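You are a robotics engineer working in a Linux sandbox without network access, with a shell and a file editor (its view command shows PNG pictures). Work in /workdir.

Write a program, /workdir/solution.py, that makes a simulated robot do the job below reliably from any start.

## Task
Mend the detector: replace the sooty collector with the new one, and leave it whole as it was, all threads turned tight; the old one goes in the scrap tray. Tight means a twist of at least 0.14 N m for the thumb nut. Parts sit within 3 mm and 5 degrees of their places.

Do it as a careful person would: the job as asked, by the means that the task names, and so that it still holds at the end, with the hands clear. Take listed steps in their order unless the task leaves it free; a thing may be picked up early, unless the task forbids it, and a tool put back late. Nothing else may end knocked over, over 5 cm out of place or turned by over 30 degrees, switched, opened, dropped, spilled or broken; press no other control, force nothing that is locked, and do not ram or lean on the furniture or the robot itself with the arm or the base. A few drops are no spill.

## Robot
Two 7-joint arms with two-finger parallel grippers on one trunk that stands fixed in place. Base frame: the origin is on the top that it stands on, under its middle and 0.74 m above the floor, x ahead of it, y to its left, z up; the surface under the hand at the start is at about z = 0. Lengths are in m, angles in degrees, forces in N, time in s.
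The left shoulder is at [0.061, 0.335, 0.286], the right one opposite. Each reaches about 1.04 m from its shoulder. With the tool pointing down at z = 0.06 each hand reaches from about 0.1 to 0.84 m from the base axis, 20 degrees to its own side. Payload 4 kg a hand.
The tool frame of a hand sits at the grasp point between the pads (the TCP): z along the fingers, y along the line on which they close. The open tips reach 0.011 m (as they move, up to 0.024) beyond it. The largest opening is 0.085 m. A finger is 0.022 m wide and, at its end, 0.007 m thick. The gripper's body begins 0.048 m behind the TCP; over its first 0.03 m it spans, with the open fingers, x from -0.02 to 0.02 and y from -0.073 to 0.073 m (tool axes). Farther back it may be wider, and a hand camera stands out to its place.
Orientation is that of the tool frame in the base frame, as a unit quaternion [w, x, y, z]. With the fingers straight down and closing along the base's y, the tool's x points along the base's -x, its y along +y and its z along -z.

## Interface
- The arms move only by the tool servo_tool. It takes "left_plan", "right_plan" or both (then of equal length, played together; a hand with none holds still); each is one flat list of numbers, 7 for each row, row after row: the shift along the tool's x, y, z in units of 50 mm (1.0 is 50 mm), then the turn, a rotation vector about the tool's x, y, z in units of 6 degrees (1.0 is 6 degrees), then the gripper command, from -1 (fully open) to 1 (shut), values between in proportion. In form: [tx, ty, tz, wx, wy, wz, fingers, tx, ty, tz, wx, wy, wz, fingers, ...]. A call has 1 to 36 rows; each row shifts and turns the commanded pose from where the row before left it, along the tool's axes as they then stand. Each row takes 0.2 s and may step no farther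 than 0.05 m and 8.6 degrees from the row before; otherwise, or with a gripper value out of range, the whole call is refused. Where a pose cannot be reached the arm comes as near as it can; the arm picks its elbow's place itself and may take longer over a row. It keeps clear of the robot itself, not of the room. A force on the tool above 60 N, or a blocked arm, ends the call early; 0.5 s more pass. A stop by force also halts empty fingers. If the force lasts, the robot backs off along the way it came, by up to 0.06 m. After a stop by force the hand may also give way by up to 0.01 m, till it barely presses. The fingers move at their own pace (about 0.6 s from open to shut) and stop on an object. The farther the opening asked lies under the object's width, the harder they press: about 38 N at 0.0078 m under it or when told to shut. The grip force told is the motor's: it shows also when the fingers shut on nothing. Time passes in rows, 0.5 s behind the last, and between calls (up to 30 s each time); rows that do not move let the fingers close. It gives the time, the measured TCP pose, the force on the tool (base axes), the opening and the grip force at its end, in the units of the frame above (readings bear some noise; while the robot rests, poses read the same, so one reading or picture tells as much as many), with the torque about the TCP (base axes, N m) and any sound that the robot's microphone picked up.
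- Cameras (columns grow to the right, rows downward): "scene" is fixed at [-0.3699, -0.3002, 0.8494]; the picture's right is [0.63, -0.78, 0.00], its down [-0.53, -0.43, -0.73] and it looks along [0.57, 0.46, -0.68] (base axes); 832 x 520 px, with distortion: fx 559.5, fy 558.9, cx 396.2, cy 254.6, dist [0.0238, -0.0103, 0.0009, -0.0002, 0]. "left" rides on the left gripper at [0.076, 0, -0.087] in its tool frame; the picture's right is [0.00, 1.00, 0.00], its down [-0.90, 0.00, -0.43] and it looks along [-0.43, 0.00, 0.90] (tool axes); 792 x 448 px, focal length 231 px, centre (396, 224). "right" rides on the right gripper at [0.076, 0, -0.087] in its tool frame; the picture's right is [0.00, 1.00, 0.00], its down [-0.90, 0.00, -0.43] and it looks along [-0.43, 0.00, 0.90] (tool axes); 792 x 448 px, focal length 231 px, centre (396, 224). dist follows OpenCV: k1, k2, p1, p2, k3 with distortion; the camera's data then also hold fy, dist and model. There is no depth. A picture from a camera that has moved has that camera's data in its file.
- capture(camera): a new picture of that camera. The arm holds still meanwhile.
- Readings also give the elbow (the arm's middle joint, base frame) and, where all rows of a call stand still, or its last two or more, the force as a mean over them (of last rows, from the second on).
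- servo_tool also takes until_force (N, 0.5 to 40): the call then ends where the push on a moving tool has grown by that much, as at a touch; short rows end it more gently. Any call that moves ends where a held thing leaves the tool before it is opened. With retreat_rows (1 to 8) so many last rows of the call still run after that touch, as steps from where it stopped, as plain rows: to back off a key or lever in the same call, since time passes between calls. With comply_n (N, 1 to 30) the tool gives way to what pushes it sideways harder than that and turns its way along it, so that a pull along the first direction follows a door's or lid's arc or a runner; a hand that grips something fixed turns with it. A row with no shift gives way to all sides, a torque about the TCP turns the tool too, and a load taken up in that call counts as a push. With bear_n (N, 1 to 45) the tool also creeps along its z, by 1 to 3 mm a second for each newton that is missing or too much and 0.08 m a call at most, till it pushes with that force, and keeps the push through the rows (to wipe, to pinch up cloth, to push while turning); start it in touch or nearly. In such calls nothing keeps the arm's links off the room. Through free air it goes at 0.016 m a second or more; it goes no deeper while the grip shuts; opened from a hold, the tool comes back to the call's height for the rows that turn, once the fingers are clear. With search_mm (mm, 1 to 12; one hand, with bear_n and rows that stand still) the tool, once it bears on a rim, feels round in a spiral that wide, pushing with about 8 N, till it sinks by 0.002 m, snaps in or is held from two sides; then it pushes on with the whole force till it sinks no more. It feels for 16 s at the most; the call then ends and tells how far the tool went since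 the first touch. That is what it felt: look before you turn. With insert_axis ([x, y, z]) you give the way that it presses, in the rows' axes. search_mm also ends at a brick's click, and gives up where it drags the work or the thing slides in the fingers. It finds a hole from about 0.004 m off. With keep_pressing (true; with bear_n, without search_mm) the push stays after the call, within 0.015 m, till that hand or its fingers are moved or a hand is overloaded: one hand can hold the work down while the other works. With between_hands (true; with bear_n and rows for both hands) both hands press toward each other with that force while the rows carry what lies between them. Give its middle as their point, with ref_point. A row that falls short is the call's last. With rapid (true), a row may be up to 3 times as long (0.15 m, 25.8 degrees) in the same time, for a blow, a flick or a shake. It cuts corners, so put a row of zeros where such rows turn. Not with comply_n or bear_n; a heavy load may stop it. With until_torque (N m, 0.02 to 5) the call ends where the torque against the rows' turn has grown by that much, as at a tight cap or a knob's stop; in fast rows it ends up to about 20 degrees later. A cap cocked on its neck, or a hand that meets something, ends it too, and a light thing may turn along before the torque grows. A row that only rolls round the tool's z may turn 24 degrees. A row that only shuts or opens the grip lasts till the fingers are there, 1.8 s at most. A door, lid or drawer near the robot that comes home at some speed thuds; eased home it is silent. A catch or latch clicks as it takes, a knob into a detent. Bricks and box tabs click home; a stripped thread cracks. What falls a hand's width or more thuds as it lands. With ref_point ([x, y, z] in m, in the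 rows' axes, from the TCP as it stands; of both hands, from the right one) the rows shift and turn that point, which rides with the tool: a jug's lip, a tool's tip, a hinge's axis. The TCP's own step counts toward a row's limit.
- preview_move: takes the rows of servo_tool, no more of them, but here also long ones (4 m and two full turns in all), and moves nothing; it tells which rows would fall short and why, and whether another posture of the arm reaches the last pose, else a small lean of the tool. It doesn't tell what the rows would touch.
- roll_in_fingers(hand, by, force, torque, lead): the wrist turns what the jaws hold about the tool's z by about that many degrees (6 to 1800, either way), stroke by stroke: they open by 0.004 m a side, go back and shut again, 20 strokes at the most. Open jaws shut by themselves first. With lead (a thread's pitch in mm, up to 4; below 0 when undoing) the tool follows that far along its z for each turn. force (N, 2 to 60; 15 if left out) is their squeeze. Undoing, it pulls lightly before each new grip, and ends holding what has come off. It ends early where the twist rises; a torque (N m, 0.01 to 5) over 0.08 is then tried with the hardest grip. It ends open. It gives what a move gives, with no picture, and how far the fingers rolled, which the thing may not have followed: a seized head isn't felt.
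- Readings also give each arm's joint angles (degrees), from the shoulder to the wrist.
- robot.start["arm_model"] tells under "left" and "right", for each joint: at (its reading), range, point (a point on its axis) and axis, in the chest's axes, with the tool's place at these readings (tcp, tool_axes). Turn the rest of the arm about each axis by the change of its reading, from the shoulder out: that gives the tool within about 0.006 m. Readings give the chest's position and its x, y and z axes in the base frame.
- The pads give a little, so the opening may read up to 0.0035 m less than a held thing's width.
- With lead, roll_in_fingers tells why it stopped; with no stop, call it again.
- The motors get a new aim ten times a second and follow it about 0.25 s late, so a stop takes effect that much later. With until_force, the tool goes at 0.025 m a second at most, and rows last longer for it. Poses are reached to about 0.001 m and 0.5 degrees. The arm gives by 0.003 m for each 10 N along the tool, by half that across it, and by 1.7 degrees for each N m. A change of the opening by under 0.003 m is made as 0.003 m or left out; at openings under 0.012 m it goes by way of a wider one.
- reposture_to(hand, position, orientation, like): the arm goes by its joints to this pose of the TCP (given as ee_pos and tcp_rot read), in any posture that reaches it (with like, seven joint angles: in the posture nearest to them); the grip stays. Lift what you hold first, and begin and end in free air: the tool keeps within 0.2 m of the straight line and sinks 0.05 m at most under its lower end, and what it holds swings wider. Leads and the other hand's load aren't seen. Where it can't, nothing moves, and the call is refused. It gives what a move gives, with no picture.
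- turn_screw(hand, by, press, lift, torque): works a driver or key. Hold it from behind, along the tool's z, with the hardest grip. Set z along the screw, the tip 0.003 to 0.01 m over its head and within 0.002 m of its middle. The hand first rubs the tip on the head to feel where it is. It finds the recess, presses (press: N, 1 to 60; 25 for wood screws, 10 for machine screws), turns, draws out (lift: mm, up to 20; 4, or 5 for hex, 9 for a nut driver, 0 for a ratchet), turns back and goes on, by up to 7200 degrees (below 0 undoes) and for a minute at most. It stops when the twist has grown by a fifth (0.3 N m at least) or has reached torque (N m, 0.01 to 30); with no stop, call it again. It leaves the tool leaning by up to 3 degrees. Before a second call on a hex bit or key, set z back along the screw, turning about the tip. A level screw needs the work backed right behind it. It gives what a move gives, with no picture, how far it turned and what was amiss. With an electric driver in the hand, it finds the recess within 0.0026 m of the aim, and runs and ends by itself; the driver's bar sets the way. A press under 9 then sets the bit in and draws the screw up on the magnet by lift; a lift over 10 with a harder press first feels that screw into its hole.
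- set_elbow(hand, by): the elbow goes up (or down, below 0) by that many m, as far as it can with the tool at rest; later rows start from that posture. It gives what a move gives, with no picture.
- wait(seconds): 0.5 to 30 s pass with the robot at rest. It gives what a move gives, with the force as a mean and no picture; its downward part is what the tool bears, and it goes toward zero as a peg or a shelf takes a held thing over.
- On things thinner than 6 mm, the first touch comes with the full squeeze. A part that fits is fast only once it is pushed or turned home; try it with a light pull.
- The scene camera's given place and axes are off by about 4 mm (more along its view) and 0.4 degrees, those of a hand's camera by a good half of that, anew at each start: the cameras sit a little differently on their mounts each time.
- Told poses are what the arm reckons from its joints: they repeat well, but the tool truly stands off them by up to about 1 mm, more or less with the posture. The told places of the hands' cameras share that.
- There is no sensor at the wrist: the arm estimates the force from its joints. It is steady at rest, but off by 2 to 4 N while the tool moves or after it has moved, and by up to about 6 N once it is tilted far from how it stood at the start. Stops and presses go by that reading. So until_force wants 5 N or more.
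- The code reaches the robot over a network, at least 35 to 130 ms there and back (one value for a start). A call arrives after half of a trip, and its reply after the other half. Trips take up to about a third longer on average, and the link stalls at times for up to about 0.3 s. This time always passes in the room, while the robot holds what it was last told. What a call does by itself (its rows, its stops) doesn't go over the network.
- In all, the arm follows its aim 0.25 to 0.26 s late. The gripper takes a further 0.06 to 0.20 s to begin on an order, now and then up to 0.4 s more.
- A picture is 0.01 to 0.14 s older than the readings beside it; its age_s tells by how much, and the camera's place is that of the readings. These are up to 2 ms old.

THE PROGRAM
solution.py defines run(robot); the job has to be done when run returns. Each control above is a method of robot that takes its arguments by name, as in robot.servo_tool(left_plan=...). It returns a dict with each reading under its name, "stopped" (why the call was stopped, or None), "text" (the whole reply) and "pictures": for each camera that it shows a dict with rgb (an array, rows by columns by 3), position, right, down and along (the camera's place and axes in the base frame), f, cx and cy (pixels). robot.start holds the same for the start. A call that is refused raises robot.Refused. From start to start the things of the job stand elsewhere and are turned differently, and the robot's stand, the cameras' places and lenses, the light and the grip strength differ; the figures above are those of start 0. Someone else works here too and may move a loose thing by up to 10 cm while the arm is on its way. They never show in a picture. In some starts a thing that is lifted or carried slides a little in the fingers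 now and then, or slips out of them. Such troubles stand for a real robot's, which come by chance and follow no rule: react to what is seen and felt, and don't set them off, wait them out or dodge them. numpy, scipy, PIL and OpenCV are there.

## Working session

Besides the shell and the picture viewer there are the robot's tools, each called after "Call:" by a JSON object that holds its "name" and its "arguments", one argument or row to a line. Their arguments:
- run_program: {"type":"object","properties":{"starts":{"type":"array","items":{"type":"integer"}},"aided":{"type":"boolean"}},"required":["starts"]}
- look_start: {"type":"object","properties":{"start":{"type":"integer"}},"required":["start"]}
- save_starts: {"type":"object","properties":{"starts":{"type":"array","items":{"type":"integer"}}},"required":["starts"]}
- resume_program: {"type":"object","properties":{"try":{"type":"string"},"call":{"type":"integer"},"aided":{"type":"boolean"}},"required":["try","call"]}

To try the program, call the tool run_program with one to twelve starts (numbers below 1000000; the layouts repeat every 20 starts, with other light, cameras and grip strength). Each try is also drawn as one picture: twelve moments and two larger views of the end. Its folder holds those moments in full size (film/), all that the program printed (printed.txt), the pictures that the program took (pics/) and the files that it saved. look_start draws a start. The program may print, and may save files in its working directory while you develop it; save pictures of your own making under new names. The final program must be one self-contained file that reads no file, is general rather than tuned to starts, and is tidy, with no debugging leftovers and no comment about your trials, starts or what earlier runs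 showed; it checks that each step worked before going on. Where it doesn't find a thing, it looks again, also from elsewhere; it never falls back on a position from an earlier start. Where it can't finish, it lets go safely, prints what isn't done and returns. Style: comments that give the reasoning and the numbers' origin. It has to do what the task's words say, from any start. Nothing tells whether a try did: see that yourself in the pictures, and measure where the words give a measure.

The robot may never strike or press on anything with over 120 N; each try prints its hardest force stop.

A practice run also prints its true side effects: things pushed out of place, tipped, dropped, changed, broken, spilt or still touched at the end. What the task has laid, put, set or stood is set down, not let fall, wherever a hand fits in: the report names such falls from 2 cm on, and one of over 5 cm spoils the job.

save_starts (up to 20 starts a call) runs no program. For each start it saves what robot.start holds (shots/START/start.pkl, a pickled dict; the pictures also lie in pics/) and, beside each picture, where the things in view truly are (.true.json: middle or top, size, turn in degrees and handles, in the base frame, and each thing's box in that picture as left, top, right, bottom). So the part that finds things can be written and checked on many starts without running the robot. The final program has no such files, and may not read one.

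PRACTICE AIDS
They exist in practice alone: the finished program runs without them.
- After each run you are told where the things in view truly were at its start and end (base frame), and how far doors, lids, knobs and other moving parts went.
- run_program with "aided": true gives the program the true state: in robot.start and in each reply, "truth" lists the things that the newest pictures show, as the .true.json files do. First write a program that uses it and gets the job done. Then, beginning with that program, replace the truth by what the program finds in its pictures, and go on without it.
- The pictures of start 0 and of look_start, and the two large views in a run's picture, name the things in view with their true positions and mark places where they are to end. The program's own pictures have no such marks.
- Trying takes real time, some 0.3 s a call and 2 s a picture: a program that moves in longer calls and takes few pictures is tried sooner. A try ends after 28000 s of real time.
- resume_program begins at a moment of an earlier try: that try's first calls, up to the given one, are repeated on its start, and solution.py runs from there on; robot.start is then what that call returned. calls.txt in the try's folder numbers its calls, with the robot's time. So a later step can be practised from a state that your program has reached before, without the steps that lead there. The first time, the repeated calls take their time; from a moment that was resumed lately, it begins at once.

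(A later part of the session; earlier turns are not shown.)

```bash
cd /workdir && cat src/d_hand.py
```

```text
# ------------------------------------------------------------------------------------------------
# The hand. A pose is (x, y, z, yaw, pitch): fingers down, leaned by pitch about the line on which
# they close, then turned by yaw about the vertical. Yaw is not wrapped, as the wrist winds up.
# ------------------------------------------------------------------------------------------------

SHUT = 1.0
TIPS = 0.024          # how far the fingertips reach beyond the TCP when they are nearly shut
PAD = 0.011           # half a finger's width
TOUCH = 6.0           # N; the force estimate wanders by 2 to 4 N while the arm moves
STROKE = 23.5         # degrees a row; a plain roll may have 24


def orientation(pose):
    return turn(pose[3], 180 + pose[4])


def yaws(start=0.0, step=15.0):
    """Yaws in steps from one, over all that the wrist might reach."""
    return wrap(start) + np.arange(-360, 361, step)


def between(start, end, step, degrees):
    """Evenly spaced poses from start (left out) to end."""
    count = max(np.linalg.norm((end - start)[:3]) / step, np.linalg.norm((end - start)[3:]) / degrees, 1)
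    return list(np.linspace(start, end, int(np.ceil(count)) + 1)[1:])


def box_points(low, high, spacing=0.008):
    """Points all over the faces of a box."""
    lines = [np.linspace(a, b, int(np.ceil((b - a) / spacing)) + 1) for a, b in zip(low, high)]
    points = np.stack(np.meshgrid(*lines), axis=-1).reshape(-1, 3)
    return points[(np.isclose(points, low) | np.isclose(points, high)).any(axis=1)]


def hand_points(opening):
    """The hand's surface in its own frame, by the robot's data sheet and a little generous."""
    half = opening / 2
    wrist = [0.047 * heading(np.arange(0, 360, 15.0)) - z * UP for z in np.arange(0.078, 0.3, 0.025)]
    pad = box_points((-PAD, half, -0.018), (PAD, half + 0.008, TIPS))
    return np.vstack([pad, pad * [1, -1, 1],
                      box_points((-0.02, -half - 0.031, -0.048), (0.02, half + 0.031, -0.018)),   # links
                      box_points((-0.02, -0.073, -0.09), (0.02, 0.073, -0.048)),                  # body
                      box_points((0.04, -0.047, -0.125), (0.095, 0.047, -0.078), 0.012),          # camera
                      *wrist])


class Hand:
    def __init__(self, robot, side):
        self.robot, self.side = robot, side
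        self.shoulder = np.array([0.061, 0.335 if side == "left" else -0.335, 0.286])
        model = robot.start["arm_model"][side]
        # The arms mirror each other: the last joint counts with the yaw on one, against it on the other.
        self.joint_sense = -np.sign(np.dot(model["axis"][6], model["tool_axes"][2]))
        self.mount = np.zeros(8)
        self.table_colour = None
        self.fingers = -1.0
        self.holding = False
        self.wrist_offset = None
        self.read(robot.start)

    def read(self, reply):
        w, x, y, z = reply[self.side + "_tcp_rot"]
        self.axes = Rotation.from_quat([x, y, z, w]).as_matrix()
        yaw = np.degrees(np.arctan2(-self.axes[0, 1], self.axes[1, 1]))
        pitch = np.degrees(np.arctan2(self.axes[2, 0], -self.axes[2, 2]))
        self.pose = np.r_[reply[self.side + "_ee_pos"], yaw, pitch]
        # The last joint tells which of the yaws a full turn apart this is.
        joint = self.joint_sense * reply[self.side + "_joint angles"][6]
        if self.wrist_offset is not None:
            self.pose[3] += 360 * round((joint - self.wrist_turn(self.pose)) / 360)
        self.wrist_offset = joint - self.pose[3] + self.swing(self.pose)
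        self.opening = reply[self.side + "_opening"]
        self.stopped = reply.get("stopped")

    def look(self):
        self.read(self.robot.wait(seconds=0.5))     # the arm creeps on for a moment after a move
        picture = self.robot.capture(camera=self.side)["pictures"][self.side]
        view = View(picture, self.pose[:3], self.mount, self.table_colour)
        self.table_colour = view.table_colour
        return view

    def row(self, shift=(0, 0, 0), degrees=(0, 0, 0)):
        return [float(v) for v in (*np.divide(shift, 0.05), *np.divide(degrees, 6.0), self.fingers)]

    def roll(self, degrees, rate):
        count = int(abs(degrees) / (rate + 1e-9)) + 1
        return [self.row(degrees=(0, 0, degrees / count))] * count

    def rows_through(self, poses):
        position, axes, rows = self.pose[:3], self.axes, []
        for pose in poses:
            goal = orientation(pose)
            rows.append(self.row(axes.T @ (pose[:3] - position),
                                 Rotation.from_matrix(axes.T @ goal).as_rotvec(degrees=True)))
            position, axes = pose[:3], goal
        return rows

    def play(self, rows, **options):
        """Run the rows; True if the robot ended them early."""
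        for first in range(0, len(rows), 36):
            plan = [value for row in rows[first:first + 36] for value in row]
            self.read(self.robot.servo_tool(**{self.side + "_plan": plan}, **options))
            if self.holding and (self.opening < 0.005 or "left the tool" in (self.stopped or "")):
                self.holding = False
                raise Lost
            if self.stopped:
                return True
        return False

    def move(self, *corners):
        """Through free air, resting for a row at each corner so that it isn't cut. A load goes at
        0.1 m a second, so that it would fall on the spot rather than roll away."""
        poses, step = [self.pose], 0.02 if self.holding else 0.04
        for corner in corners:
            if len(poses) == 1 or not np.allclose(corner, poses[-1]):
                poses += between(poses[-1], corner, step, 7.5) + [corner]
        if self.play(self.rows_through(poses[1:])):
            raise Failure(f"the arm was stopped on its way: {self.stopped}")

    def feel(self, z, force=TOUCH, step=0.003, over=None):
        """Straight up or down to z, above the pose `over`; True if it met something before."""
        goal = raised(self.pose if over is None else over, z)
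        return self.play(self.rows_through(between(self.pose, goal, step, 7.5)), until_force=force)

    def set_opening(self, opening):
        """Shut with the full force for None, else go to that opening."""
        self.holding = False
        fingers = SHUT if opening is None else 1 - 2 * opening / 0.085
        if fingers != self.fingers:
            self.fingers = fingers
            self.play([self.row()])

    def twist(self, degrees, rate=STROKE, **options):
        """Shut the fingers and roll the wrist, above 0 the way that tightens; returns how far."""
        start, self.fingers, self.holding = self.pose[3], SHUT, True
        self.play([self.row()] + self.roll(degrees, rate), **options)
        return start - self.pose[3]

    def wind_back(self, pose, opening):
        """Open the fingers, centre them on a pose's point and roll back to its yaw."""
        self.set_opening(opening)       # by itself, as the pose read while gripping is a strained one
        centred = np.r_[pose[:3], self.pose[3], 0.0]
        if self.play(self.rows_through(between(self.pose, centred, 0.02, 7.5))
                     + self.roll(self.pose[3] - pose[3], STROKE)):
            raise Failure(f"the wrist was stopped: {self.stopped}")

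    def can_follow(self, corners):
        """Whether the robot itself finds the whole way in reach and clear of its own body."""
        poses = [self.pose]
        for corner in corners:
            poses += between(poses[-1], corner, 0.08, 35.0)
        plan = [value for row in self.rows_through(poses[1:]) for value in row]
        try:
            return "fall short" not in self.robot.preview_move(**{self.side + "_plan": plan})["text"]
        except self.robot.Refused:
            return False

    def swing(self, pose):
        return np.degrees(np.arctan2(pose[1] - self.shoulder[1], pose[0] - self.shoulder[0]))

    def wrist_turn(self, pose):
        """The last joint's angle to expect at a pose: it makes up for the arm's swing as well."""
        return self.wrist_offset + pose[3] - self.swing(pose)

    def may_reach(self, pose):
        """A quick guess before the robot is asked. The wrist, 0.31 behind the TCP, can't come nearer
        to the shoulder than 0.243 (the elbow's limit) nor go farther than 0.73."""
        wrist = pose[:3] - 0.31 * orientation(pose)[:, 2]
        return 0.255 < np.linalg.norm(wrist - self.shoulder) < 0.68 and abs(self.wrist_turn(pose)) < 155
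```

```bash
cd /workdir && cat src/e_bench.py src/f_grasp.py
```

```text
# ------------------------------------------------------------------------------------------------
# The bench: what stands where, as a map of heights that the hand has to stay above.
# ------------------------------------------------------------------------------------------------

@dataclass(eq=False)
class Part:
    kind: Kind
    name: str
    place: np.ndarray          # where it was last seen or set down
    seated: bool = True        # in its place on the detector
    seat_yaw: float = 0.0      # the yaw that it had there

    @property
    def spot(self):
        return self.kind.spot(self.place)

    @property
    def top(self):
        return self.place[2] + self.kind.span(self.place[4])[1]


class Clearance:
    """How far a set of points stays from everything in a map of heights."""

    MARGINS = (0.002, 0.004, 0.007, 0.010, 0.015, 0.022)

    def __init__(self, patch, heights):
        self.patch = patch
        grown = [cv2.dilate(heights, patch.disc(margin)) for margin in self.MARGINS]
        # No margin is kept from the table and the tray's floor, since parts are set down on them.
        self.maps = np.dstack([np.where(g > TRAY_FLOOR + 0.001, g + margin, -0.001)
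                               for g, margin in zip(grown, self.MARGINS)])

    def of(self, points, pose):
        """The widest margin that these points of the hand's frame keep at a pose; 0 if none."""
        placed = points @ orientation(pose).T + pose[:3]
        kept = (self.patch.lookup(self.maps, placed) < placed[:, 2:]).all(axis=0)
        return max([0.0] + [margin for margin, ok in zip(self.MARGINS, kept) if ok])


class Bench:
    def __init__(self, centre, yaw):
        self.patch = Patch((0.15, 0.0), 0.5, 0.002)
        self.centre, self.yaw = centre, yaw        # the detector's axis and the line of its studs
        self.tray = None                           # (point, yaw)
        self.parts = []
        self.bare = np.zeros(self.patch.xy.shape[:2], bool)
        self.unknown = np.zeros(self.bare.shape, np.float32)

    @property
    def studs(self):
        return [self.centre + side * STUD_OFFSET * heading(self.yaw)[:2] for side in (-1, 1)]

    def distance(self, centre, size=(0, 0), yaw=0.0):
        """From each cell to a rectangle, or to a point."""
        local = (self.patch.xy - centre[:2]) @ turn(yaw)[:2, :2]
        return np.linalg.norm(np.maximum(np.abs(local) - np.divide(size, 2), 0), axis=-1)

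    def distance_to(self, part):
        kind, (yaw, tilt) = part.kind, part.place[3:]
        if kind is PLATE:
            return self.distance(part.place, PLATE_SIZE, yaw)
        if tilt > 80 and tilt < 110:
            return self.distance(part.spot, (kind.height, 2 * kind.radius), yaw)
        return np.maximum(self.distance(part.spot) - kind.radius, 0)

    def in_tray(self):
        return self.distance(self.tray[0], TRAY_SIZE - 0.012, self.tray[1]) == 0

    def known_heights(self, without=()):
        heights = np.zeros(self.bare.shape, np.float32)

        def add(height, distance, radius=0.0):
            covered = distance <= radius + self.patch.step / 2
            heights[covered] = np.maximum(heights[covered], height)

        # The robot: the post's foot, plate and mast, and the feet of both arms.
        add(0.07, self.distance((0.005, 0)), 0.05)
        add(0.10, self.distance((-0.02, 0), (0.19, 0.06)))
        add(0.60, self.distance((-0.045, 0), (0.10, 0)), 0.018)
        for side in (-1, 1):
            add(0.60, self.distance((0.061, side * 0.335)), 0.048)
        # The detector: block, ears, gas pipes (taken to be on both sides), socket and studs.
        add(BLOCK_TOP, self.distance(self.centre, BLOCK_SIZE, self.yaw))
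        add(0.010, self.distance(self.centre, (0.184, 0.022), self.yaw))
        add(0.022, self.distance(self.centre, (0.060, 0.100), self.yaw))
        add(0.056, self.distance(self.centre), 0.022)
        for stud in self.studs:
            add(0.099, self.distance(stud), 0.004)
        if self.tray:
            add(TRAY_RIM, self.distance(self.tray[0], TRAY_SIZE, self.tray[1]))
            heights[self.in_tray()] = TRAY_FLOOR
        for part in self.parts:
            if part not in without:
                add(part.top, self.distance_to(part))
        return heights

    def height_under(self, part, point):
        """The top of what stands at a point, leaving out the part itself."""
        return float(self.known_heights((part,))[self.distance(point) < 0.008].max())

    def clearance(self, without=()):
        return Clearance(self.patch, np.maximum(self.known_heights(without), self.unknown))

    def hidden(self, points, eye, heights):
        """Which of these points lie in or behind something, as seen from the eye."""
        sights = (points + share * (eye - points) for share in np.arange(0, 0.6, 0.015))
        return np.any([self.patch.lookup(heights, sight) > sight[..., 2] for sight in sights], axis=0)

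    def map_table(self, view):
        """Find the bare table. Whatever else is large and not a known thing counts as a wall that
        leans back like the leaflet, which stands 0.265 high and 20 degrees off the vertical."""
        known = self.known_heights()
        around = self.distance(self.centre, (0.184, 0.064), self.yaw)
        self.bare = bare_table(view, self.patch, (around > 0.01) & (around < 0.03)) & (known == 0)
        explained = self.hidden(self.patch.at(0.0), view.eye, known)
        explained = cv2.dilate(np.uint8(explained), self.patch.disc(0.008)) > 0
        walls = cv2.morphologyEx(np.uint8(~self.bare & ~explained), cv2.MORPH_OPEN, self.patch.disc(0.03))
        # A small part and a shadow can make a blot of 0.07 together; a wall is over 0.12 each way.
        _, labels, stats, _ = cv2.connectedComponentsWithStats(walls)
        walls[stats[labels, cv2.CC_STAT_AREA] < (0.12 / self.patch.step) ** 2] = 0
        depth = cv2.distanceTransform(walls, cv2.DIST_L2, 5) * self.patch.step
        self.unknown = np.minimum(depth * np.tan(np.radians(72)), 0.275).astype(np.float32)

    def room(self, load):
        """For each cell, how far the free table reaches around it."""
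        room = cv2.distanceTransform(np.uint8(self.bare), cv2.DIST_L2, 5) * self.patch.step
        room = np.minimum(room, self.distance(self.tray[0], TRAY_SIZE, self.tray[1]) - 0.01)
        for part in self.parts:
            if not part.seated and part is not load:
                # The open fingers and their links need 0.025 beside a part to take it again.
                room = np.minimum(room, self.distance_to(part) - 0.02)
        return room

    def seats(self, part):
        """The points over which a part belongs, the studs or the detector's axis, if they are free."""
        rivals = [p for p in self.parts if p.seated and p is not part and p.kind.seat == part.kind.seat]
        return [seat for seat in (self.studs if part.kind is NUT else [self.centre])
                if all(apart(seat, p.place) > 0.01 for p in rivals)]

    def footings(self, part, point, within, step):
        """The spots near a point on which a lost part may rest: on the table, in the tray, on the
        block or the plate, or anywhere along the way down to its seat."""
        others = [p for p in self.parts if p is not part]
        heights = self.known_heights((part,))
        levels = np.float32([TRAY_FLOOR, BLOCK_TOP] + [p.top for p in others if p.kind is PLATE])
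        floor, needs = heights * np.isin(heights, levels), 0.6 * part.kind.radius
        # Ears, pipes and the tray's rim are drawn too large to rule a spot out.
        free = cv2.dilate(heights, self.patch.disc(needs)) < np.maximum(floor, TRAY_RIM) + 0.001
        free &= self.unknown < 0.05
        for other in others:
            free &= (self.distance_to(other) > needs) | (other.kind is PLATE)
        spots = Patch(point, within, step).spots(0.0)
        spots[:, 2] = self.patch.lookup(floor, spots)
        found = [spots[self.patch.lookup(free, spots)]]
        for seat in self.seats(part):
            if apart(seat, point) < within:
                top = self.height_under(part, seat)
                found.append(Patch(seat, 0.005, step).spots(*np.arange(part.kind.seat, top + 0.002, 0.003)))
        return np.vstack(found)

    def worth_matching(self, part, view):
        """The footings of a part on which a picture would show it, and doesn't show bare table."""
        spots = self.footings(part, view.eye, 0.3, 0.002)
        middles = spots + part.kind.height / 2 * UP
        # The line of sight is followed from where it leaves the part, which may sit around another.
        hidden = self.hidden(middles + part.kind.radius * unit(view.eye - middles), view.eye,
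                             np.maximum(self.known_heights((part,)), self.unknown))
        shown = self.patch.lookup(np.isfinite(view.sample("plain", self.patch.at(0.0))), spots)
        bare = self.patch.lookup(bare_table(view, self.patch, self.bare), spots) & (spots[:, 2] == 0)
        return spots[shown & ~bare & ~hidden]

    def misses(self, part, view):
        """Whether a picture shows bare table where a part was left standing on it."""
        if part.seated or part.place[4] or part.place[2] > TRAY_FLOOR / 2 or apart(part.place, view.eye) > 0.25:
            return False
        top = raised(part.place[:3], part.top)
        return not self.hidden(top, view.eye, self.known_heights((part,))) and vanished(view, part.kind, part.place)

# ------------------------------------------------------------------------------------------------
# Ways to hold a part. One that has fallen over is stood up by taking it with the hand leaning one
# way and setting it down with the hand leaning the other; one on its head takes two such turns.
# ------------------------------------------------------------------------------------------------

LEANS = np.arange(-48, 67, 6.0)     # beyond these the camera, or the wrist, would meet the table


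class Option(NamedTuple):
    """A pose that the hand might go to."""
    cost: float
    pose: np.ndarray
    tilt: float = 0.0      # for a grasp: the tilt at which the part is then to be set down


@lru_cache(maxsize=None)
def hold(kind, tilt, lean, goal):
    """The deepest hold that keeps the tips off the table both now and with the part turned to the
    tilt `goal`: the TCP from the part's foot, in the hand's yaw, and the length that the pads cover."""

    def lowest_tcp(part_tilt, pitch):
        below, above = kind.span(part_tilt)
        tips = 0.0015 - below if part_tilt % 180 else above - kind.reach
        return tips + TIPS * np.cos(np.radians(pitch)) + PAD * abs(np.sin(np.radians(pitch)))

    axes, axis = turn(0, 180 + lean), turn(0, tilt)[:, 2]
    if goal == tilt:
        # With no turn to make, the pads are centred on the stretch that they may hold.
        middle = kind.reach / 2 if abs(tilt) == 180 else kind.height - kind.reach / 2
        direction, value = axes[:, 0], axes[:, 0] @ axis * middle
    else:
        direction, value = turn(0, goal - tilt)[2], lowest_tcp(goal, lean + goal - tilt)
    tcp = np.linalg.solve([UP, (0, 1, 0), direction], [lowest_tcp(tilt, lean), 0, value])
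    held = (np.outer(np.arange(*kind.sections[-1][1:], 0.0005), axis) - tcp) @ axes
    return tcp, 0.0005 * np.sum((np.abs(held[:, 0]) < PAD) & (held[:, 2] < TIPS))


def grasps(kind, place, pitch):
    """The ways to take a part. Best is one that has it upright with the hand at `pitch`, and at
    the part's own yaw, as the hand then retraces the poses in which it took it off and set it down."""
    options = []
    for sense in (1, -1) if place[4] else (1,):
        tilt = sense * place[4]
        if place[4] % 180:
            turned = yaws(place[3] + 90 * (1 - sense), 360)
        else:
            turned = yaws(place[3], 180 if kind is PLATE else 15)
        for lean in LEANS:
            for goal in sense * np.array([t for t in kind.tilts if t == place[4] or t < place[4] - 35]):
                put = lean + goal - tilt
                if LEANS[0] <= put <= LEANS[-1]:
                    tcp, covered = hold(kind, tilt, lean, goal)
                    if tilt:
                        # Each further turn or move costs 10; a short hold is a weak one.
                        cost = 10 * (abs(goal) > 0) + 10 * (goal == tilt) + max(abs(lean), abs(put)) / 30
                        cost += 0.02 / max(covered, 0.001)
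                    else:
                        cost = abs(lean - pitch) / 10 + 3 * (lean != pitch)
                    options += [Option(cost + 0.7 * (abs(wrap(yaw - place[3])) > 1),
                                       np.r_[place[:3] + turn(yaw) @ tcp, yaw, lean], goal)
                                for yaw in turned if covered > 0.002]
    return options


@dataclass
class Load:
    """A part in the hand."""
    part: Part
    foot: np.ndarray       # the middle of its foot in the hand's frame
    yaw: float             # its yaw less the hand's
    pitch: float           # the hand's pitch at which it stands upright
    tilt: float = 0.0      # at which it is to be set down
    exact: bool = False    # measured on the table and taken straight from above, so fit to be put in

    def place(self, pose):
        return np.r_[pose[:3] + orientation(pose) @ self.foot, pose[3] + self.yaw, pose[4] - self.pitch]

    def pose(self, spot, yaw):
        """The hand's pose, at this yaw, in which the part rests on a spot."""
        pose = np.r_[self.part.kind.resting(np.array(spot), yaw, self.tilt)[:4], self.pitch + self.tilt]
        pose[:3] -= orientation(pose) @ self.foot
        return pose

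    def released(self, pose):
        """Its place once it is let go in this pose."""
        yaw = pose[3] + (self.yaw if self.tilt == 0 else 180 * (self.tilt < 0))
        return self.part.kind.resting(self.part.kind.spot(self.place(pose)), yaw, abs(self.tilt))

    def points(self, slide=0.0):
        """Its surface in the hand's frame, and again slid down the fingers."""
        kind = self.part.kind
        if kind is PLATE:
            surface = box_points((*-PLATE_SIZE / 2, 0.002), (*PLATE_SIZE / 2, kind.height))
        else:
            surface = np.vstack([radius * heading(np.arange(0, 360, 30.0)) + h * UP for radius, low, high in kind.sections
                                 for h in np.linspace(low, high, 4)])
        points = surface @ turn(0, 180 + self.pitch) + self.foot
        return np.vstack([points, points + slide * UP])
```

```bash
cd /workdir && cat src/g_job.py
```

```text
# ------------------------------------------------------------------------------------------------
# The job.
# ------------------------------------------------------------------------------------------------

SURVEY = np.array([0.18, 0.0, 0.33, 0.0, 0.0])   # sees the table between the arms, from over the leaflet
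LOOKOUTS = ((0.2, 0.0), (0.2, 0.16), (0.2, -0.16), (0.08, 0.12), (0.08, -0.12), (0.34, -0.16), (0.34, 0.16))
DETOURS = ((0.06, 0), (0, 0.05), (0, -0.05), (0.13, 0), (0.2, 0))     # to get round the post or an arm's foot
HOVER = 0.05             # above a grasp: the tips clear the part, and the camera sees it from near
LEAD, SEEN = 0.25, 0.33  # scores worth a closer look, and good enough to go by
THREAD = 2200.0          # degrees from tight to off: a good six turns
TIGHT = 0.3              # N m; twice the 0.14 asked for, as the wrist's estimate errs by up to 0.15


class Job:
    def __init__(self, robot):
        self.robot = robot
        # The arm that starts over the middle of the table does the work.
        self.side, self.idle = sorted(("left", "right"), key=lambda side: abs(robot.start[side + "_ee_pos"][1]))
        self.hand = Hand(robot, self.side)
        self.bench = self.load = self.came_from = None

    # -- Getting about -----------------------------------------------------------------------------

    def clearance(self, *without):
        return self.bench.clearance((*without, *([self.load.part] if self.load else [])))

    def route(self, goal, clearance, beyond):
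        """Corners of a way to the goal: up, level (if need be with a bend) and down again, no
        higher than it takes to pass everything by 0.01. The arm must also reach the poses `beyond`."""
        hand, points = self.hand, hand_points(self.hand.opening)
        if self.load:
            # A load may slide down till its top is at the fingertips.
            points = np.vstack([points, self.load.points(slide=self.load.part.kind.reach)])
        middle = (hand.pose + goal) / 2
        detours = [[]] + [[middle + [x, y, 0, 0, 0]] for x, y in DETOURS]
        # Next to either end the way can't be roomier than that end is.
        ends = min(clearance.of(points, hand.pose), clearance.of(points, goal), 0.01)
        low, asked = max(hand.pose[2], goal[2]), 0
        heights = np.arange(low, max(low, SURVEY[2]) + 0.04, 0.02)
        # High up only the robot itself is near, and of that it keeps clear by its own model as well.
        for z, margin in [(z, 0.01) for z in heights] + [(z, 0.002) for z in heights if z > 0.2]:
            for detour in detours:
                corners = [raised(pose, z) for pose in (hand.pose, *detour, goal)]
                level = [p for a, b in zip(corners, corners[1:]) for p in between(a, b, 0.012, 8.0)]
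                if all(clearance.of(points, p) >= (margin if 1 < i < len(level) - 2 else min(ends, margin))
                       for i, p in enumerate(level)):
                    if hand.can_follow([*corners, goal, *beyond]):
                        return [*corners, goal]
                    asked += 1
                    overhead = [raised(p, SURVEY[2]) for p in corners]
                    if asked == 4 or (asked == 1 and not hand.can_follow([*overhead, goal, *beyond])):
                        return None
        return None

    def approach(self, options, lift, opening=None, without=(), suits=lambda pose: True):
        """Go to `lift` above the best of the options and return it; None if there is no way to any.
        Room counts as well: a margin of 0.015 adds 1 to an option's cost, one of 0.002 adds 7.5."""
        hand = self.hand
        points = hand_points(opening or hand.opening)
        points = np.vstack([points, self.load.points()]) if self.load else points
        near, way = self.clearance(*without), self.clearance()
        ranked = []
        for option in sorted(options, key=lambda o: o.cost):
            pose = option.pose
            if len(ranked) < 300 and hand.may_reach(pose):
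                margin = min(near.of(points, raised(pose, pose[2] + dz)) for dz in (0.002, lift))
                if margin and suits(pose):
                    strain = max(abs(hand.wrist_turn(pose)) - 110, 0) / 60 + abs(pose[3] - hand.pose[3]) / 400
                    ranked.append((option.cost + 0.015 / min(margin, 0.015) + strain, option))
        for _, option in sorted(ranked, key=lambda entry: entry[0])[:60]:
            pose = option.pose
            # A pose from which the hand couldn't rise again, as under the other arm, is a trap.
            corners = self.route(raised(pose, pose[2] + lift), way, [pose, raised(pose, max(pose[2], 0.18))])
            if corners:
                self.came_from = hand.pose
                hand.move(*corners)
                return option
        return self.approach(options, lift, opening, without, suits) if self.leave_corner() else None

    def leave_corner(self):
        """If the hand can't rise where it is, go back to where it came from; True if it did."""
        hand, back, self.came_from = self.hand, self.came_from, None
        if back is None or hand.can_follow([raised(hand.pose, SURVEY[2])]):
            return False
        corners = self.route(raised(back, hand.pose[2]), self.clearance(), [])
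        if corners:
            hand.move(*corners[:-1])
        return bool(corners)

    def look_from(self, point, z, count=1):
        """Pictures from different sides with the fingers over a point, or as near as there is room."""
        views, used = [], []
        for _ in range(count):
            options = [Option(dz * 20 + abs(pitch) / 20, np.array([*point[:2], z + dz, yaw, pitch]))
                       for dz in (0, 0.03, 0.06, 0.1) for pitch in (0, -15, 15, -30, 30) for yaw in yaws(0, 30)
                       if all(abs(wrap(yaw - other)) > 80 for other in used)]
            if self.approach(options, 0.0):
                used.append(self.hand.pose[3])
                views.append(self.hand.look())
        return views

    # -- Finding things ----------------------------------------------------------------------------

    def fold_idle_arm(self):
        """Swing the idle arm to its side, with the upper arm leaning outward instead of over the table."""
        outward = 1 if self.idle == "left" else -1
        self.robot.reposture_to(hand=self.idle, position=[0.25, 0.68 * outward, 0.42], orientation=[0, 0, 1, 0],
                                like=[-105, 36, -90, 75, 37, 104, -155])

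    def find_detector(self):
        """Look over the table for the blue plate; returns the picture."""
        hand, patch = self.hand, Patch((0.15, 0), 0.45, 0.003)
        for shift in ((0, 0), (0.1, 0), (0, 0.1), (0, -0.1)):
            corners = [raised(hand.pose, max(hand.pose[2], SURVEY[2])), SURVEY + [*shift, 0, 0, 0]]
            if hand.can_follow(corners):
                hand.move(*corners)
                view = hand.look()
                # A whole plate scores about 0.6, as the nuts and the chimney cover the rest.
                blue = tinted(view, patch, PLATE.seat + PLATE.height, "brass", -1)
                score, centre, yaw = find_rectangle(blue, patch, PLATE_SIZE)
                if score > 0.45:
                    self.bench = Bench(centre, yaw)
                    return view
        raise Failure("could not find the detector")

    def find_tray(self, views):
        """Look for the red tray, first in the given pictures, then from other places."""
        patch = Patch((0.15, 0), 0.45, 0.003)
        for lookout in (None, *LOOKOUTS):
            for view in self.look_from(lookout, 0.28) if lookout else views:
                # Whole it scores over 0.9, half hidden by the fingers about 0.7.
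                score, centre, yaw = find_rectangle(tinted(view, patch, TRAY_RIM, "red", 1), patch, TRAY_SIZE)
                if score > 0.62:
                    self.bench.tray = (centre, yaw)
                    return
        raise Failure("could not find the scrap tray")

    def measure_detector(self):
        """Calibrate the camera on the detector and put its parts on the map; returns the pictures."""
        hand, bench, views = self.hand, self.bench, []
        for height in (0.16, 0.18):
            # Four yaws over 225 degrees, about the middle of the wrist's range.
            here = np.array([*bench.centre, height, hand.pose[3], 0.0])
            middle = here[3] - hand.wrist_turn(here)
            for turned in np.copysign(1, here[3] - middle) * np.array([140.0, 65.0, -10.0, -85.0]):
                if self.approach([Option(abs(d) / 20 + dz * 50, np.r_[here[:2], height + dz, middle + turned + d, 0])
                                  for d in (0, -20, 20, -40, 40) for dz in (0, 0.02, 0.04)], 0.0):
                    views.append(hand.look())
            if len(views) >= 3:
                (first, second, _), agree = calibrate(views, bench.centre, bench.yaw)
                if agree > 0.55:
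                    bench.centre = (first + second) / 2
                    bench.yaw = float(np.degrees(np.arctan2(*(second - first)[::-1])))
                    return views
        raise Failure("could not make out the nuts and the chimney")

    def survey(self):
        self.fold_idle_arm()
        top = self.find_detector()
        bench = self.bench
        kinds = {"first thumb nut": NUT, "second thumb nut": NUT, "clamp plate": PLATE, "chimney": CHIMNEY,
                 "insulator ring": RING, "sooty collector": SOOTY}
        bench.parts = [Part(kind, name, np.zeros(5)) for name, kind in kinds.items()]
        *self.nuts, self.plate, self.chimney, self.ring, self.old = bench.parts

        def draw_map():
            for part, point in zip(bench.parts, bench.studs + [bench.centre] * 4):
                self.seat(part, point)
            self.find_tray([top])
            bench.map_table(top)

        draw_map()
        views = self.measure_detector()
        draw_map()          # again, now with the camera's true mount
        self.new = Part(COLLECTOR, "new collector", np.array([*LOOKOUTS[0], 0.0, 0.0, 0.0]), seated=False)
        self.search(self.new, [top, *views])
        bench.parts.append(self.new)
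        bench.map_table(top)

    def seat(self, part, point):
        part.place, part.seated = np.array([*point[:2], part.kind.seat, self.bench.yaw, 0.0]), True

    def sight(self, part, views, spots):
        """Update a part's place from near pictures; False if it is on none of these spots."""
        if not views or not len(spots):
            return False
        kind, yaw = part.kind, part.place[3]
        (score, place), = locate(views, kind, spots)
        if score < SEEN:
            return False
        if place[4] % 180 == 0:
            place[3] = yaw + wrap(place[3] - yaw, 180) * (kind is PLATE)
        if place[4] == 0:
            fitted, agree = fit(views[-1:], kind, place)
            place = fitted if agree > 0.3 else place
        part.place = place
        return True

    def leads(self, part, views):
        """Places on the bench at which each of these far pictures seems to show the part, best first."""
        found = []
        for view in views:
            spots = self.bench.worth_matching(part, view)
            for score, place in locate([view], part.kind, spots, count=10) if len(spots) else []:
                # Clutter matches a lying part about 0.06 better than an upright one, and is densest
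                # on the detector.
                on_detector = part.kind.spot(place)[2] > TRAY_RIM
                found.append((score - 0.06 * (place[4] != 0) - 0.04 * on_detector, place))
        return [place for score, place in sorted(found, key=lambda entry: -entry[0])[:4] if score > LEAD]

    def search(self, part, views=()):
        """Find a part that isn't where it was: take leads from afar and look at each from two sides."""
        bench, kind, lost_at, tried = self.bench, part.kind, part.place, []
        part.seated = False
        for lookout in (None, lost_at[:2], *LOOKOUTS):
            if lookout is None:
                # What is lost over its seat has most likely dropped back onto it.
                leads = [np.array([*seat, bench.height_under(part, seat), 0, 0]) for seat in bench.seats(part)
                         if not views and apart(seat, lost_at) < 0.015] + self.leads(part, views)
            else:
                leads = self.leads(part, self.look_from(lookout, 0.22))
            for lead in leads:
                if all(apart(lead, place) > 0.01 for place in tried):
                    tried.append(lead)
                    part.place = lead
                    spots = bench.footings(part, part.spot, 0.02, 0.001)
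                    if self.sight(part, self.look_from(part.spot, part.top + 0.06, count=2), spots):
                        for seat in bench.seats(part):
                            rise = part.place[2] - kind.seat
                            if apart(seat, part.place) < 0.004 and abs(rise) < (0.008 if kind is NUT else 0.004):
                                self.seat(part, seat)
                        return
        raise Failure(f"could not find the {part.name}")

    # -- Taking and setting down -------------------------------------------------------------------

    def gap(self, kind, tilt=0.0):
        """The opening to come down with: 0.009 a side is ample for a part seen from near."""
        return (2 * kind.radius if tilt else kind.width) + 0.018

    def reach_for(self, part, choose):
        """Bring the open fingers down around a part in one of the ways that `choose` gives for its
        place. Returns that option and whether the part was measured well."""
        hand, bench, kind = self.hand, self.bench, part.kind
        for _ in range(6):
            planned = part.place
            hand.set_opening(self.gap(kind, planned[4]))
            stack = [p for p in bench.parts if p.seated and apart(part.place, bench.centre) < 0.06 and part.top > 0.07]
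            option = self.approach(choose(planned), HOVER, without=(part, *stack))
            if not option:
                raise Failure(f"found no clear way to the {part.name}")
            above, pose = hand.look(), option.pose
            moved = [p for p in bench.parts if p is not part and bench.misses(p, above)]
            if moved:
                self.search(moved[0])
                continue
            if not part.seated:
                if not self.sight(part, [above], Patch(part.spot, 0.02, 0.001).spots(part.spot[2])):
                    raise Lost
                turned = wrap(part.place[3] - planned[3])
                if part.place[4] != planned[4] or apart(part.place, planned) > 0.006 or abs(turned) > 12:
                    continue
                pose = np.r_[part.place[:3] + turn(turned) @ (pose - planned)[:3], pose[3] + turned, pose[4]]
            hand.move(raised(pose, pose[2] + HOVER - 0.012))
            # The tips may graze the table 0.002 early; anything higher is in the way.
< truncated lines 267-321 >
...oad = self.hand, self.load
        level = load.part.kind.spot(load.place(pose))[2]
        hand.feel(pose[2] - 0.015, step=0.004, over=pose)
        load.part.place = raised(load.released(hand.pose), level + load.part.kind.span(load.tilt)[0])
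        self.back_off(load.part.kind)

    def park(self, pitch=0.0):
        """Set the load on a free piece of table from which it can be taken on."""
        hand, load, bench, kind = self.hand, self.load, self.bench, self.load.part.kind
        room, spots, options = bench.room(load.part), bench.patch.xy[::8, ::8].reshape(-1, 2), []
        length = PLATE_SIZE[0] - PLATE_SIZE[1] if kind is PLATE else kind.height * (load.tilt % 180 != 0)
        for yaw in yaws(0, 30):
            spine = np.outer((-0.5, 0, 0.5), length * heading(yaw)[:2])
            spare = bench.patch.lookup(room, spots[:, None] + spine).min(axis=1) - kind.radius - 0.005
            # Near the detector, but each mm of room around the part is worth 3 mm of way.
            costs = np.linalg.norm(spots - bench.centre, axis=1) - 3 * np.minimum(spare, 0.025)
            options += [Option(10 * cost, load.pose((*spot, 0.0), yaw))
                        for cost, spot in zip(costs[spare > 0], spots[spare > 0]) if cost < 0.45]
        gap, clearance = self.gap(kind, load.tilt), self.clearance()
        points = hand_points(gap)

        def leads_on(pose):
            """Whether the next grasp, which turns it further or delivers it, has room there."""
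            return any(hand.may_reach(o.pose) and clearance.of(points, raised(o.pose, o.pose[2] + 0.002)) >= 0.01
                       for o in grasps(kind, load.released(pose), pitch)
                       if (abs(o.tilt) < abs(load.tilt) if load.tilt else o.pose[4] == pitch))

        as_wanted = load.tilt == 0 and abs(load.pitch - pitch) < 1.5
        option = self.approach(options, kind.reach + 0.008, gap, suits=lambda pose: as_wanted or leads_on(pose))
        if not option:
            raise Failure(f"found no place to set down the {load.part.name}")
        self.set_down(option.pose)

    def carry(self, part, deliver=None, pitch=0.0):
        """Take a part and hand it to `deliver`, or else stand it on the table. If it gets lost it is
        searched for; if it can't be delivered the way it is held, it is set down and taken afresh."""
        for _ in range(12):
            try:
                self.take(part, pitch)
                upright = self.load.tilt == 0
                if deliver and deliver():
                    return
                self.park(pitch)
                if upright and not deliver:
                    return
            except Lost:
                if self.load:
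                    part.place, self.load = self.load.place(self.hand.pose), None
                self.search(part)
        raise Failure(f"could not keep hold of the {part.name}")

    # -- The scrap tray ----------------------------------------------------------------------------

    def tray_options(self, load):
        centre, yaw = self.bench.tray
        spots = [(x, y) for x in (-0.025, 0, 0.025) for y in (-0.012, 0, 0.012)]
        return [Option(20 * np.hypot(*spot), load.pose((*(centre + turn(yaw)[:2, :2] @ spot), TRAY_FLOOR), turned))
                for spot in spots for turned in yaws(0, 30)]

    def pitch_for_tray(self):
        """The least lean of the fingers on the old collector at which the arm can reach the tray."""
        clearance, points = self.clearance(), hand_points(self.gap(SOOTY))
        for pitch in sorted(LEANS, key=abs):
            foot = -hold(SOOTY, 0.0, pitch, 0.0)[0] @ turn(0, 180 + pitch)
            poses = [option.pose for option in self.tray_options(Load(self.old, foot, 0.0, pitch))]
            if sum(self.hand.may_reach(p) and clearance.of(points, raised(p, p[2] + 0.01)) >= 0.007 for p in poses) >= 6:
                return pitch
        raise Failure("the scrap tray is out of reach")

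    def set_in_tray(self):
        for _ in range(4):
            before = self.bench.tray[0]
            option = self.approach(self.tray_options(self.load), 0.07, self.gap(SOOTY))
            if not option:
                return False
            self.find_tray([self.hand.look()])
            if apart(self.bench.tray[0], before) < 0.01:
                self.set_down(option.pose)
                return True
        return False

    def scrapped(self):
        """Look whether the old collector is in the tray."""
        views = self.look_from(self.old.spot, 0.16)
        self.find_tray(views)
        if not self.sight(self.old, views, Patch(self.old.spot, 0.02, 0.001).spots(TRAY_FLOOR)):
            self.search(self.old)
        return self.bench.patch.lookup(self.bench.in_tray(), self.old.spot)

    def scrap(self):
        """See to it that the old collector is in the tray."""
        for _ in range(4):
            if not self.old.seated and self.scrapped():
                return
            self.carry(self.old, self.set_in_tray, self.pitch_for_tray())
        raise Failure("the sooty collector does not stay in the tray")

    # -- Fitting -----------------------------------------------------------------------------------

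    def load_has_slid(self):
        """Whether the part's top now shows over 0.0012 from where it was taken to be. The camera
        looks in at a slant, so sliding down the fingers shows as a shift by two thirds as much."""
        view, kind = self.hand.look(), self.load.part.kind
        believed = guess = self.load.place(self.hand.pose)
        if kind is not PLATE:
            lid = believed[2] + kind.height - 0.001
            spots = Patch(believed, 0.004, 0.001).spots(*(lid + np.arange(-kind.reach, 0.012, 0.002)))
            best = best_places([view], kind.lid, spots, [(0.0, 0.0)])[0][1]
            # The point at the believed height that lies in the same line of sight.
            ray = best[:3] + kind.height * UP - view.eye
            guess = np.r_[(view.eye + ray * (believed[2] + kind.height - view.eye[2]) / ray[2])[:2], believed[2:]]
        place, agree = fit([view], kind, guess)
        return apart(place, believed) > 0.0012 or (kind is PLATE and agree < 0.5)

    def fit_on(self, spot, turned):
        """Lower the load onto a spot of the detector, with the hand at one of these (cost, yaw).
        False if it won't go down or has slid in the fingers; the hand is then above it again."""
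        hand, load, bench, kind = self.hand, self.load, self.bench, self.load.part.kind
        if not load.exact:
            return False
        entry = bench.height_under(load.part, spot)
        lift = kind.reach + 0.004
        option = self.approach([Option(cost, load.pose(raised(spot, entry + 0.004), yaw)) for cost, yaw in turned],
                               lift, self.gap(kind), [p for p in bench.parts if p.seated])
        if not option:
            raise Failure(f"found no clear way to the detector with the {load.part.name}")
        pose = load.pose(spot, option.pose[3])
        for _ in range(3):
            if self.load_has_slid():
                break
            # The joints stick by up to 1 mm, so the aim is corrected twice on the way down.
            for height in (0.004, 0.0):
                hand.move(raised(pose, option.pose[2] + height))
            # A chamfer that guides the part feels like a touch at first, but gives way to twice that.
            for force in (TOUCH + 1, 2 * TOUCH + 2):
                if hand.pose[2] - pose[2] > 0.0015:
                    hand.feel(pose[2] - 0.005, force, step=0.0025, over=pose)
            if hand.pose[2] - pose[2] > 0.0015:
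                hand.play([hand.row()] * 2, bear_n=8, search_mm=4)
            if abs(hand.pose[2] - pose[2]) < 0.0025 and apart(hand.pose, pose) < 0.003 and not self.load_has_slid():
                return True
            hand.feel(option.pose[2] + lift, force=25, step=0.005)
            hand.move(raised(pose, option.pose[2] + lift))
        return False

    def stack(self, part):
        """Put a part on the detector's axis, if it can be done turned the way it was."""

        def deliver():
            first = part.seat_yaw - self.load.yaw
            turned = [(3 * (abs(wrap(yaw - first)) > 1), yaw) for yaw in yaws(first, 180 if part.kind is PLATE else 15)]
            if not self.fit_on(np.r_[self.bench.centre, part.kind.seat], turned):
                return False
            self.back_off(part.kind)
            self.seat(part, self.bench.centre)
            return True

        self.carry(part, deliver)

    # -- The thumb nuts ----------------------------------------------------------------------------

    def nut_height(self, turned):
        """The TCP's height for the deepest hold on a nut that is so many degrees off tight."""
        return np.interp(turned, (0, THREAD), (NUT.seat, NUT_LOOSE)) + NUT.height - NUT.reach + TIPS

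    def sweep(self, stud):
        """The widest turn, up to 188 degrees, that the hand can make on a stud: its pose on a tight
        nut at the end from which it tightens, and the angle."""
        hand, points = self.hand, hand_points(self.gap(NUT))
        clearance = self.clearance(*[p for p in self.bench.parts if p.seated])
        pose = np.array([*stud[:2], self.nut_height(0), hand.pose[3], 0.0])
        step = STROKE / 2
        poses = [np.r_[pose[:3], pose[3] - hand.wrist_turn(pose) - step * i, 0] for i in range(-13, 14)]
        free = [hand.may_reach(p) and clearance.of(points, p) >= 0.004 for p in poses]
        for count in (16, 12, 8, 6, 4, 2):
            for first in sorted(range(len(poses) - count), key=lambda i: abs(i + count / 2 - 13)):
                start, end = poses[first], poses[first + count]
                way = [raised(hand.pose, 0.25), raised(start, 0.25), start, end, raised(end, 0.25)]
                if all(free[first:first + count + 1]) and hand.can_follow(way):
                    return start, step * count
        raise Failure("there is no room to turn a thumb nut")

    def unscrew(self, nut):
        """Turn a nut off its stud. A light pull before each new grip tells when it is free, so a
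        loose nut is never let go; ends holding it."""
        hand = self.hand
        pose, angle = self.sweep(nut.place)
        pose[3] -= angle
        self.reach_for(nut, lambda _: [Option(0.0, pose)])
        for turned in np.arange(angle, 2 * THREAD, angle):
            hand.twist(-angle)
            if hand.stopped:
                raise Failure(f"the {nut.name} would not turn: {hand.stopped}")
            # A nut that still holds may only make the arm give, by 0.003 for 10 N, without a stop.
            if not hand.feel(pose[2] + 0.006, force=8) and hand.pose[2] > pose[2] + 0.0035:
                self.load = Load(nut, max(pose[2] - NUT_LOOSE, TIPS) * UP, 0.0, 0.0)
                return
            pose[2] = self.nut_height(turned + angle)
            hand.wind_back(pose, NUT.width + 0.009)
        raise Failure(f"the {nut.name} does not come off")

    def tighten(self, pose, angle):
        """Turn the nut between the fingers till it is tight; returns how far, None if it never is.
        Side loads can feign a rise of the twist, so it has to come early in two slow strokes running."""
        hand, turned, firm, slow = self.hand, 0.0, 0, False
        while firm < 2 and turned < 1.6 * THREAD:
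            stroke = hand.twist(*((min(angle, 80), 5) if slow else (angle,)), until_torque=TIGHT)
            turned += max(stroke, 5)
            firm = firm + 1 if slow and hand.stopped and stroke < 35 else 0
            slow = bool(hand.stopped)
            hand.wind_back(pose, NUT.width + 0.009)
        self.back_off(NUT)
        return turned if firm == 2 else None

    def screw_on(self, nut, stud):
        def deliver():
            pose, angle = self.sweep(stud)
            if not self.fit_on(np.r_[stud, NUT_LOOSE], [(0, pose[3])]):
                return False
            self.load = None
            self.seat(nut, stud)
            turned = self.tighten(pose, angle)
            if turned is None or turned < 0.7 * THREAD:
                raise Lost      # it has missed its thread or jammed on it, so it has to come off again
            return True

        self.carry(nut, deliver)

    def retighten(self, nut):
        """Drawing down one end of the plate may ease the other."""
        pose, angle = self.sweep(nut.place)
        self.reach_for(nut, lambda _: [Option(0.0, pose)])
        if self.tighten(pose, angle) is None:
            raise Failure(f"the {nut.name} does not come tight")

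    # -- From start to end -------------------------------------------------------------------------

    def steps(self):
        return [
            ("finding the parts", self.survey),
            ("taking off the first nut", lambda: self.carry(self.nuts[0])),
            ("taking off the second nut", lambda: self.carry(self.nuts[1])),
            ("taking off the clamp plate", lambda: self.carry(self.plate)),
            ("taking off the chimney", lambda: self.carry(self.chimney)),
            ("taking off the insulator ring", lambda: self.carry(self.ring)),
            ("scrapping the sooty collector", self.scrap),
            ("fitting the new collector", lambda: self.stack(self.new)),
            ("fitting the insulator ring", lambda: self.stack(self.ring)),
            ("fitting the chimney", lambda: self.stack(self.chimney)),
            ("fitting the clamp plate", lambda: self.stack(self.plate)),
            ("screwing on the first nut", lambda: self.screw_on(self.nuts[0], self.bench.studs[0])),
            ("screwing on the second nut", lambda: self.screw_on(self.nuts[1], self.bench.studs[1])),
            ("tightening the first nut again", lambda: self.retighten(self.nuts[0])),
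            ("checking the scrap tray", self.scrap),
        ]

    def withdraw(self):
        """Set down whatever is still in the fingers, on free table or else right below, and rise clear."""
        hand = self.hand
        for put_down in (self.park, lambda: self.set_down(raised(hand.pose, 0.02))):
            if self.load:
                with suppress(Failure, Lost, self.robot.Refused):
                    put_down()
                self.load = self.load if hand.holding else None
        with suppress(Failure, self.robot.Refused):
            hand.set_opening(min(hand.opening + 0.018, 0.085))
            hand.feel(max(hand.pose[2], 0.25), force=20, step=0.02)


def run(robot):
    job = Job(robot)
    steps = job.steps()
    for number, (name, step) in enumerate(steps):
        try:
            step()
        except (Failure, Lost, robot.Refused) as reason:
            print(f"Stopped while {name}: {str(reason) or 'a part went missing'}.")
            print("Not done:", "; ".join(later for later, _ in steps[number:]) + ".")
            break
    else:
        print("The collector is replaced, both nuts are tight and the old collector is in the tray.")
    job.withdraw()
```

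```bash
cd /workdir && sed -n 225,325p src/g_job.py
```

```text
                    tried.append(lead)
                    part.place = lead
                    spots = bench.footings(part, part.spot, 0.02, 0.001)
                    if self.sight(part, self.look_from(part.spot, part.top + 0.06, count=2), spots):
                        for seat in bench.seats(part):
                            rise = part.place[2] - kind.seat
                            if apart(seat, part.place) < 0.004 and abs(rise) < (0.008 if kind is NUT else 0.004):
                                self.seat(part, seat)
                        return
        raise Failure(f"could not find the {part.name}")

    # -- Taking and setting down -------------------------------------------------------------------

    def gap(self, kind, tilt=0.0):
        """The opening to come down with: 0.009 a side is ample for a part seen from near."""
        return (2 * kind.radius if tilt else kind.width) + 0.018

    def reach_for(self, part, choose):
        """Bring the open fingers down around a part in one of the ways that `choose` gives for its
        place. Returns that option and whether the part was measured well."""
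        hand, bench, kind = self.hand, self.bench, part.kind
        for _ in range(6):
            planned = part.place
            hand.set_opening(self.gap(kind, planned[4]))
            stack = [p for p in bench.parts if p.seated and apart(part.place, bench.centre) < 0.06 and part.top > 0.07]
            option = self.approach(choose(planned), HOVER, without=(part, *stack))
            if not option:
                raise Failure(f"found no clear way to the {part.name}")
            above, pose = hand.look(), option.pose
            moved = [p for p in bench.parts if p is not part and bench.misses(p, above)]
            if moved:
                self.search(moved[0])
                continue
            if not part.seated:
                if not self.sight(part, [above], Patch(part.spot, 0.02, 0.001).spots(part.spot[2])):
                    raise Lost
                turned = wrap(part.place[3] - planned[3])
                if part.place[4] != planned[4] or apart(part.place, planned) > 0.006 or abs(turned) > 12:
                    continue
                pose = np.r_[part.place[:3] + turn(turned) @ (pose - planned)[:3], pose[3] + turned, pose[4]]
            hand.move(raised(pose, pose[2] + HOVER - 0.012))
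            # The tips may graze the table 0.002 early; anything higher is in the way.
            hand.feel(pose[2], force=10, step=0.005, over=pose)
            if hand.pose[2] < pose[2] + 0.003:
                if part.seated or part.place[4]:
                    return option._replace(pose=pose), False
                # A second look, as it may have been moved meanwhile; the two give its height too.
                beside = hand.look()
                if not vanished(beside, kind, part.place):
                    place, agree = fit([above, beside], kind, part.place)
                    exact = agree > 0.35 and apart(place, part.place) < 0.003 and abs(place[2]) < 0.006
                    part.place = place if exact else part.place
                    return option._replace(pose=pose), exact
            hand.move(raised(pose, pose[2] + HOVER))
        raise Failure(f"could not get the fingers around the {part.name}")

    def grip(self, part, option, measured):
        hand, kind, place = self.hand, part.kind, part.place
        hand.set_opening(None)
        widths = [2 * radius for radius, _, _ in kind.sections] if place[4] else [kind.width]
        if not min(widths) - 0.0025 < hand.opening < max(widths) + 0.0025:
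            self.back_off(kind)
            raise Lost
        hand.read(self.robot.wait(seconds=0.5))
        if part.seated:
            part.seat_yaw = place[3] = option.pose[3]
        foot = orientation(hand.pose).T @ (place[:3] - hand.pose[:3])
        foot[1] = 0.0       # the jaws centre it
        if place[4]:
            tilt = np.copysign(place[4], option.tilt or 90 - abs(wrap(place[3] - hand.pose[3])))
            self.load = Load(part, foot, 0.0, hand.pose[4] - tilt, option.tilt)
        else:
            self.load = Load(part, foot, place[3] - option.pose[3], hand.pose[4], 0.0, measured and not option.pose[4])
        hand.holding = True

    def back_off(self, kind):
        self.hand.set_opening(max(self.hand.opening, kind.width) + 0.018)
        self.load = None
        self.hand.move(raised(self.hand.pose, self.hand.pose[2] + HOVER))

    def take(self, part, pitch):
        """Grip a part and draw it straight up till it is clear, even should it slide in the fingers."""
        hand, kind = self.hand, part.kind
        if kind is NUT and part.seated:
            self.unscrew(part)
        else:
            self.grip(part, *self.reach_for(part, lambda place: grasps(kind, place, pitch)))
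        foot = self.load.place(hand.pose)[2]
        rise = max(self.bench.height_under(part, part.spot) - foot, 0) + kind.reach + 0.005
        if hand.feel(hand.pose[2] + rise, force=20, step=0.005):
            self.back_off(kind)
            raise Lost
        part.seated = False

    def set_down(self, pose):
        """Lower the load from above a pose till it stands, and let go."""
        hand, load = self.hand, self.load
        level = load.part.kind.spot(load.place(pose))[2]
        hand.feel(pose[2] - 0.015, step=0.004, over=pose)
        load.part.place = raised(load.released(hand.pose), level + load.part.kind.span(load.tilt)[0])
        self.back_off(load.part.kind)
```

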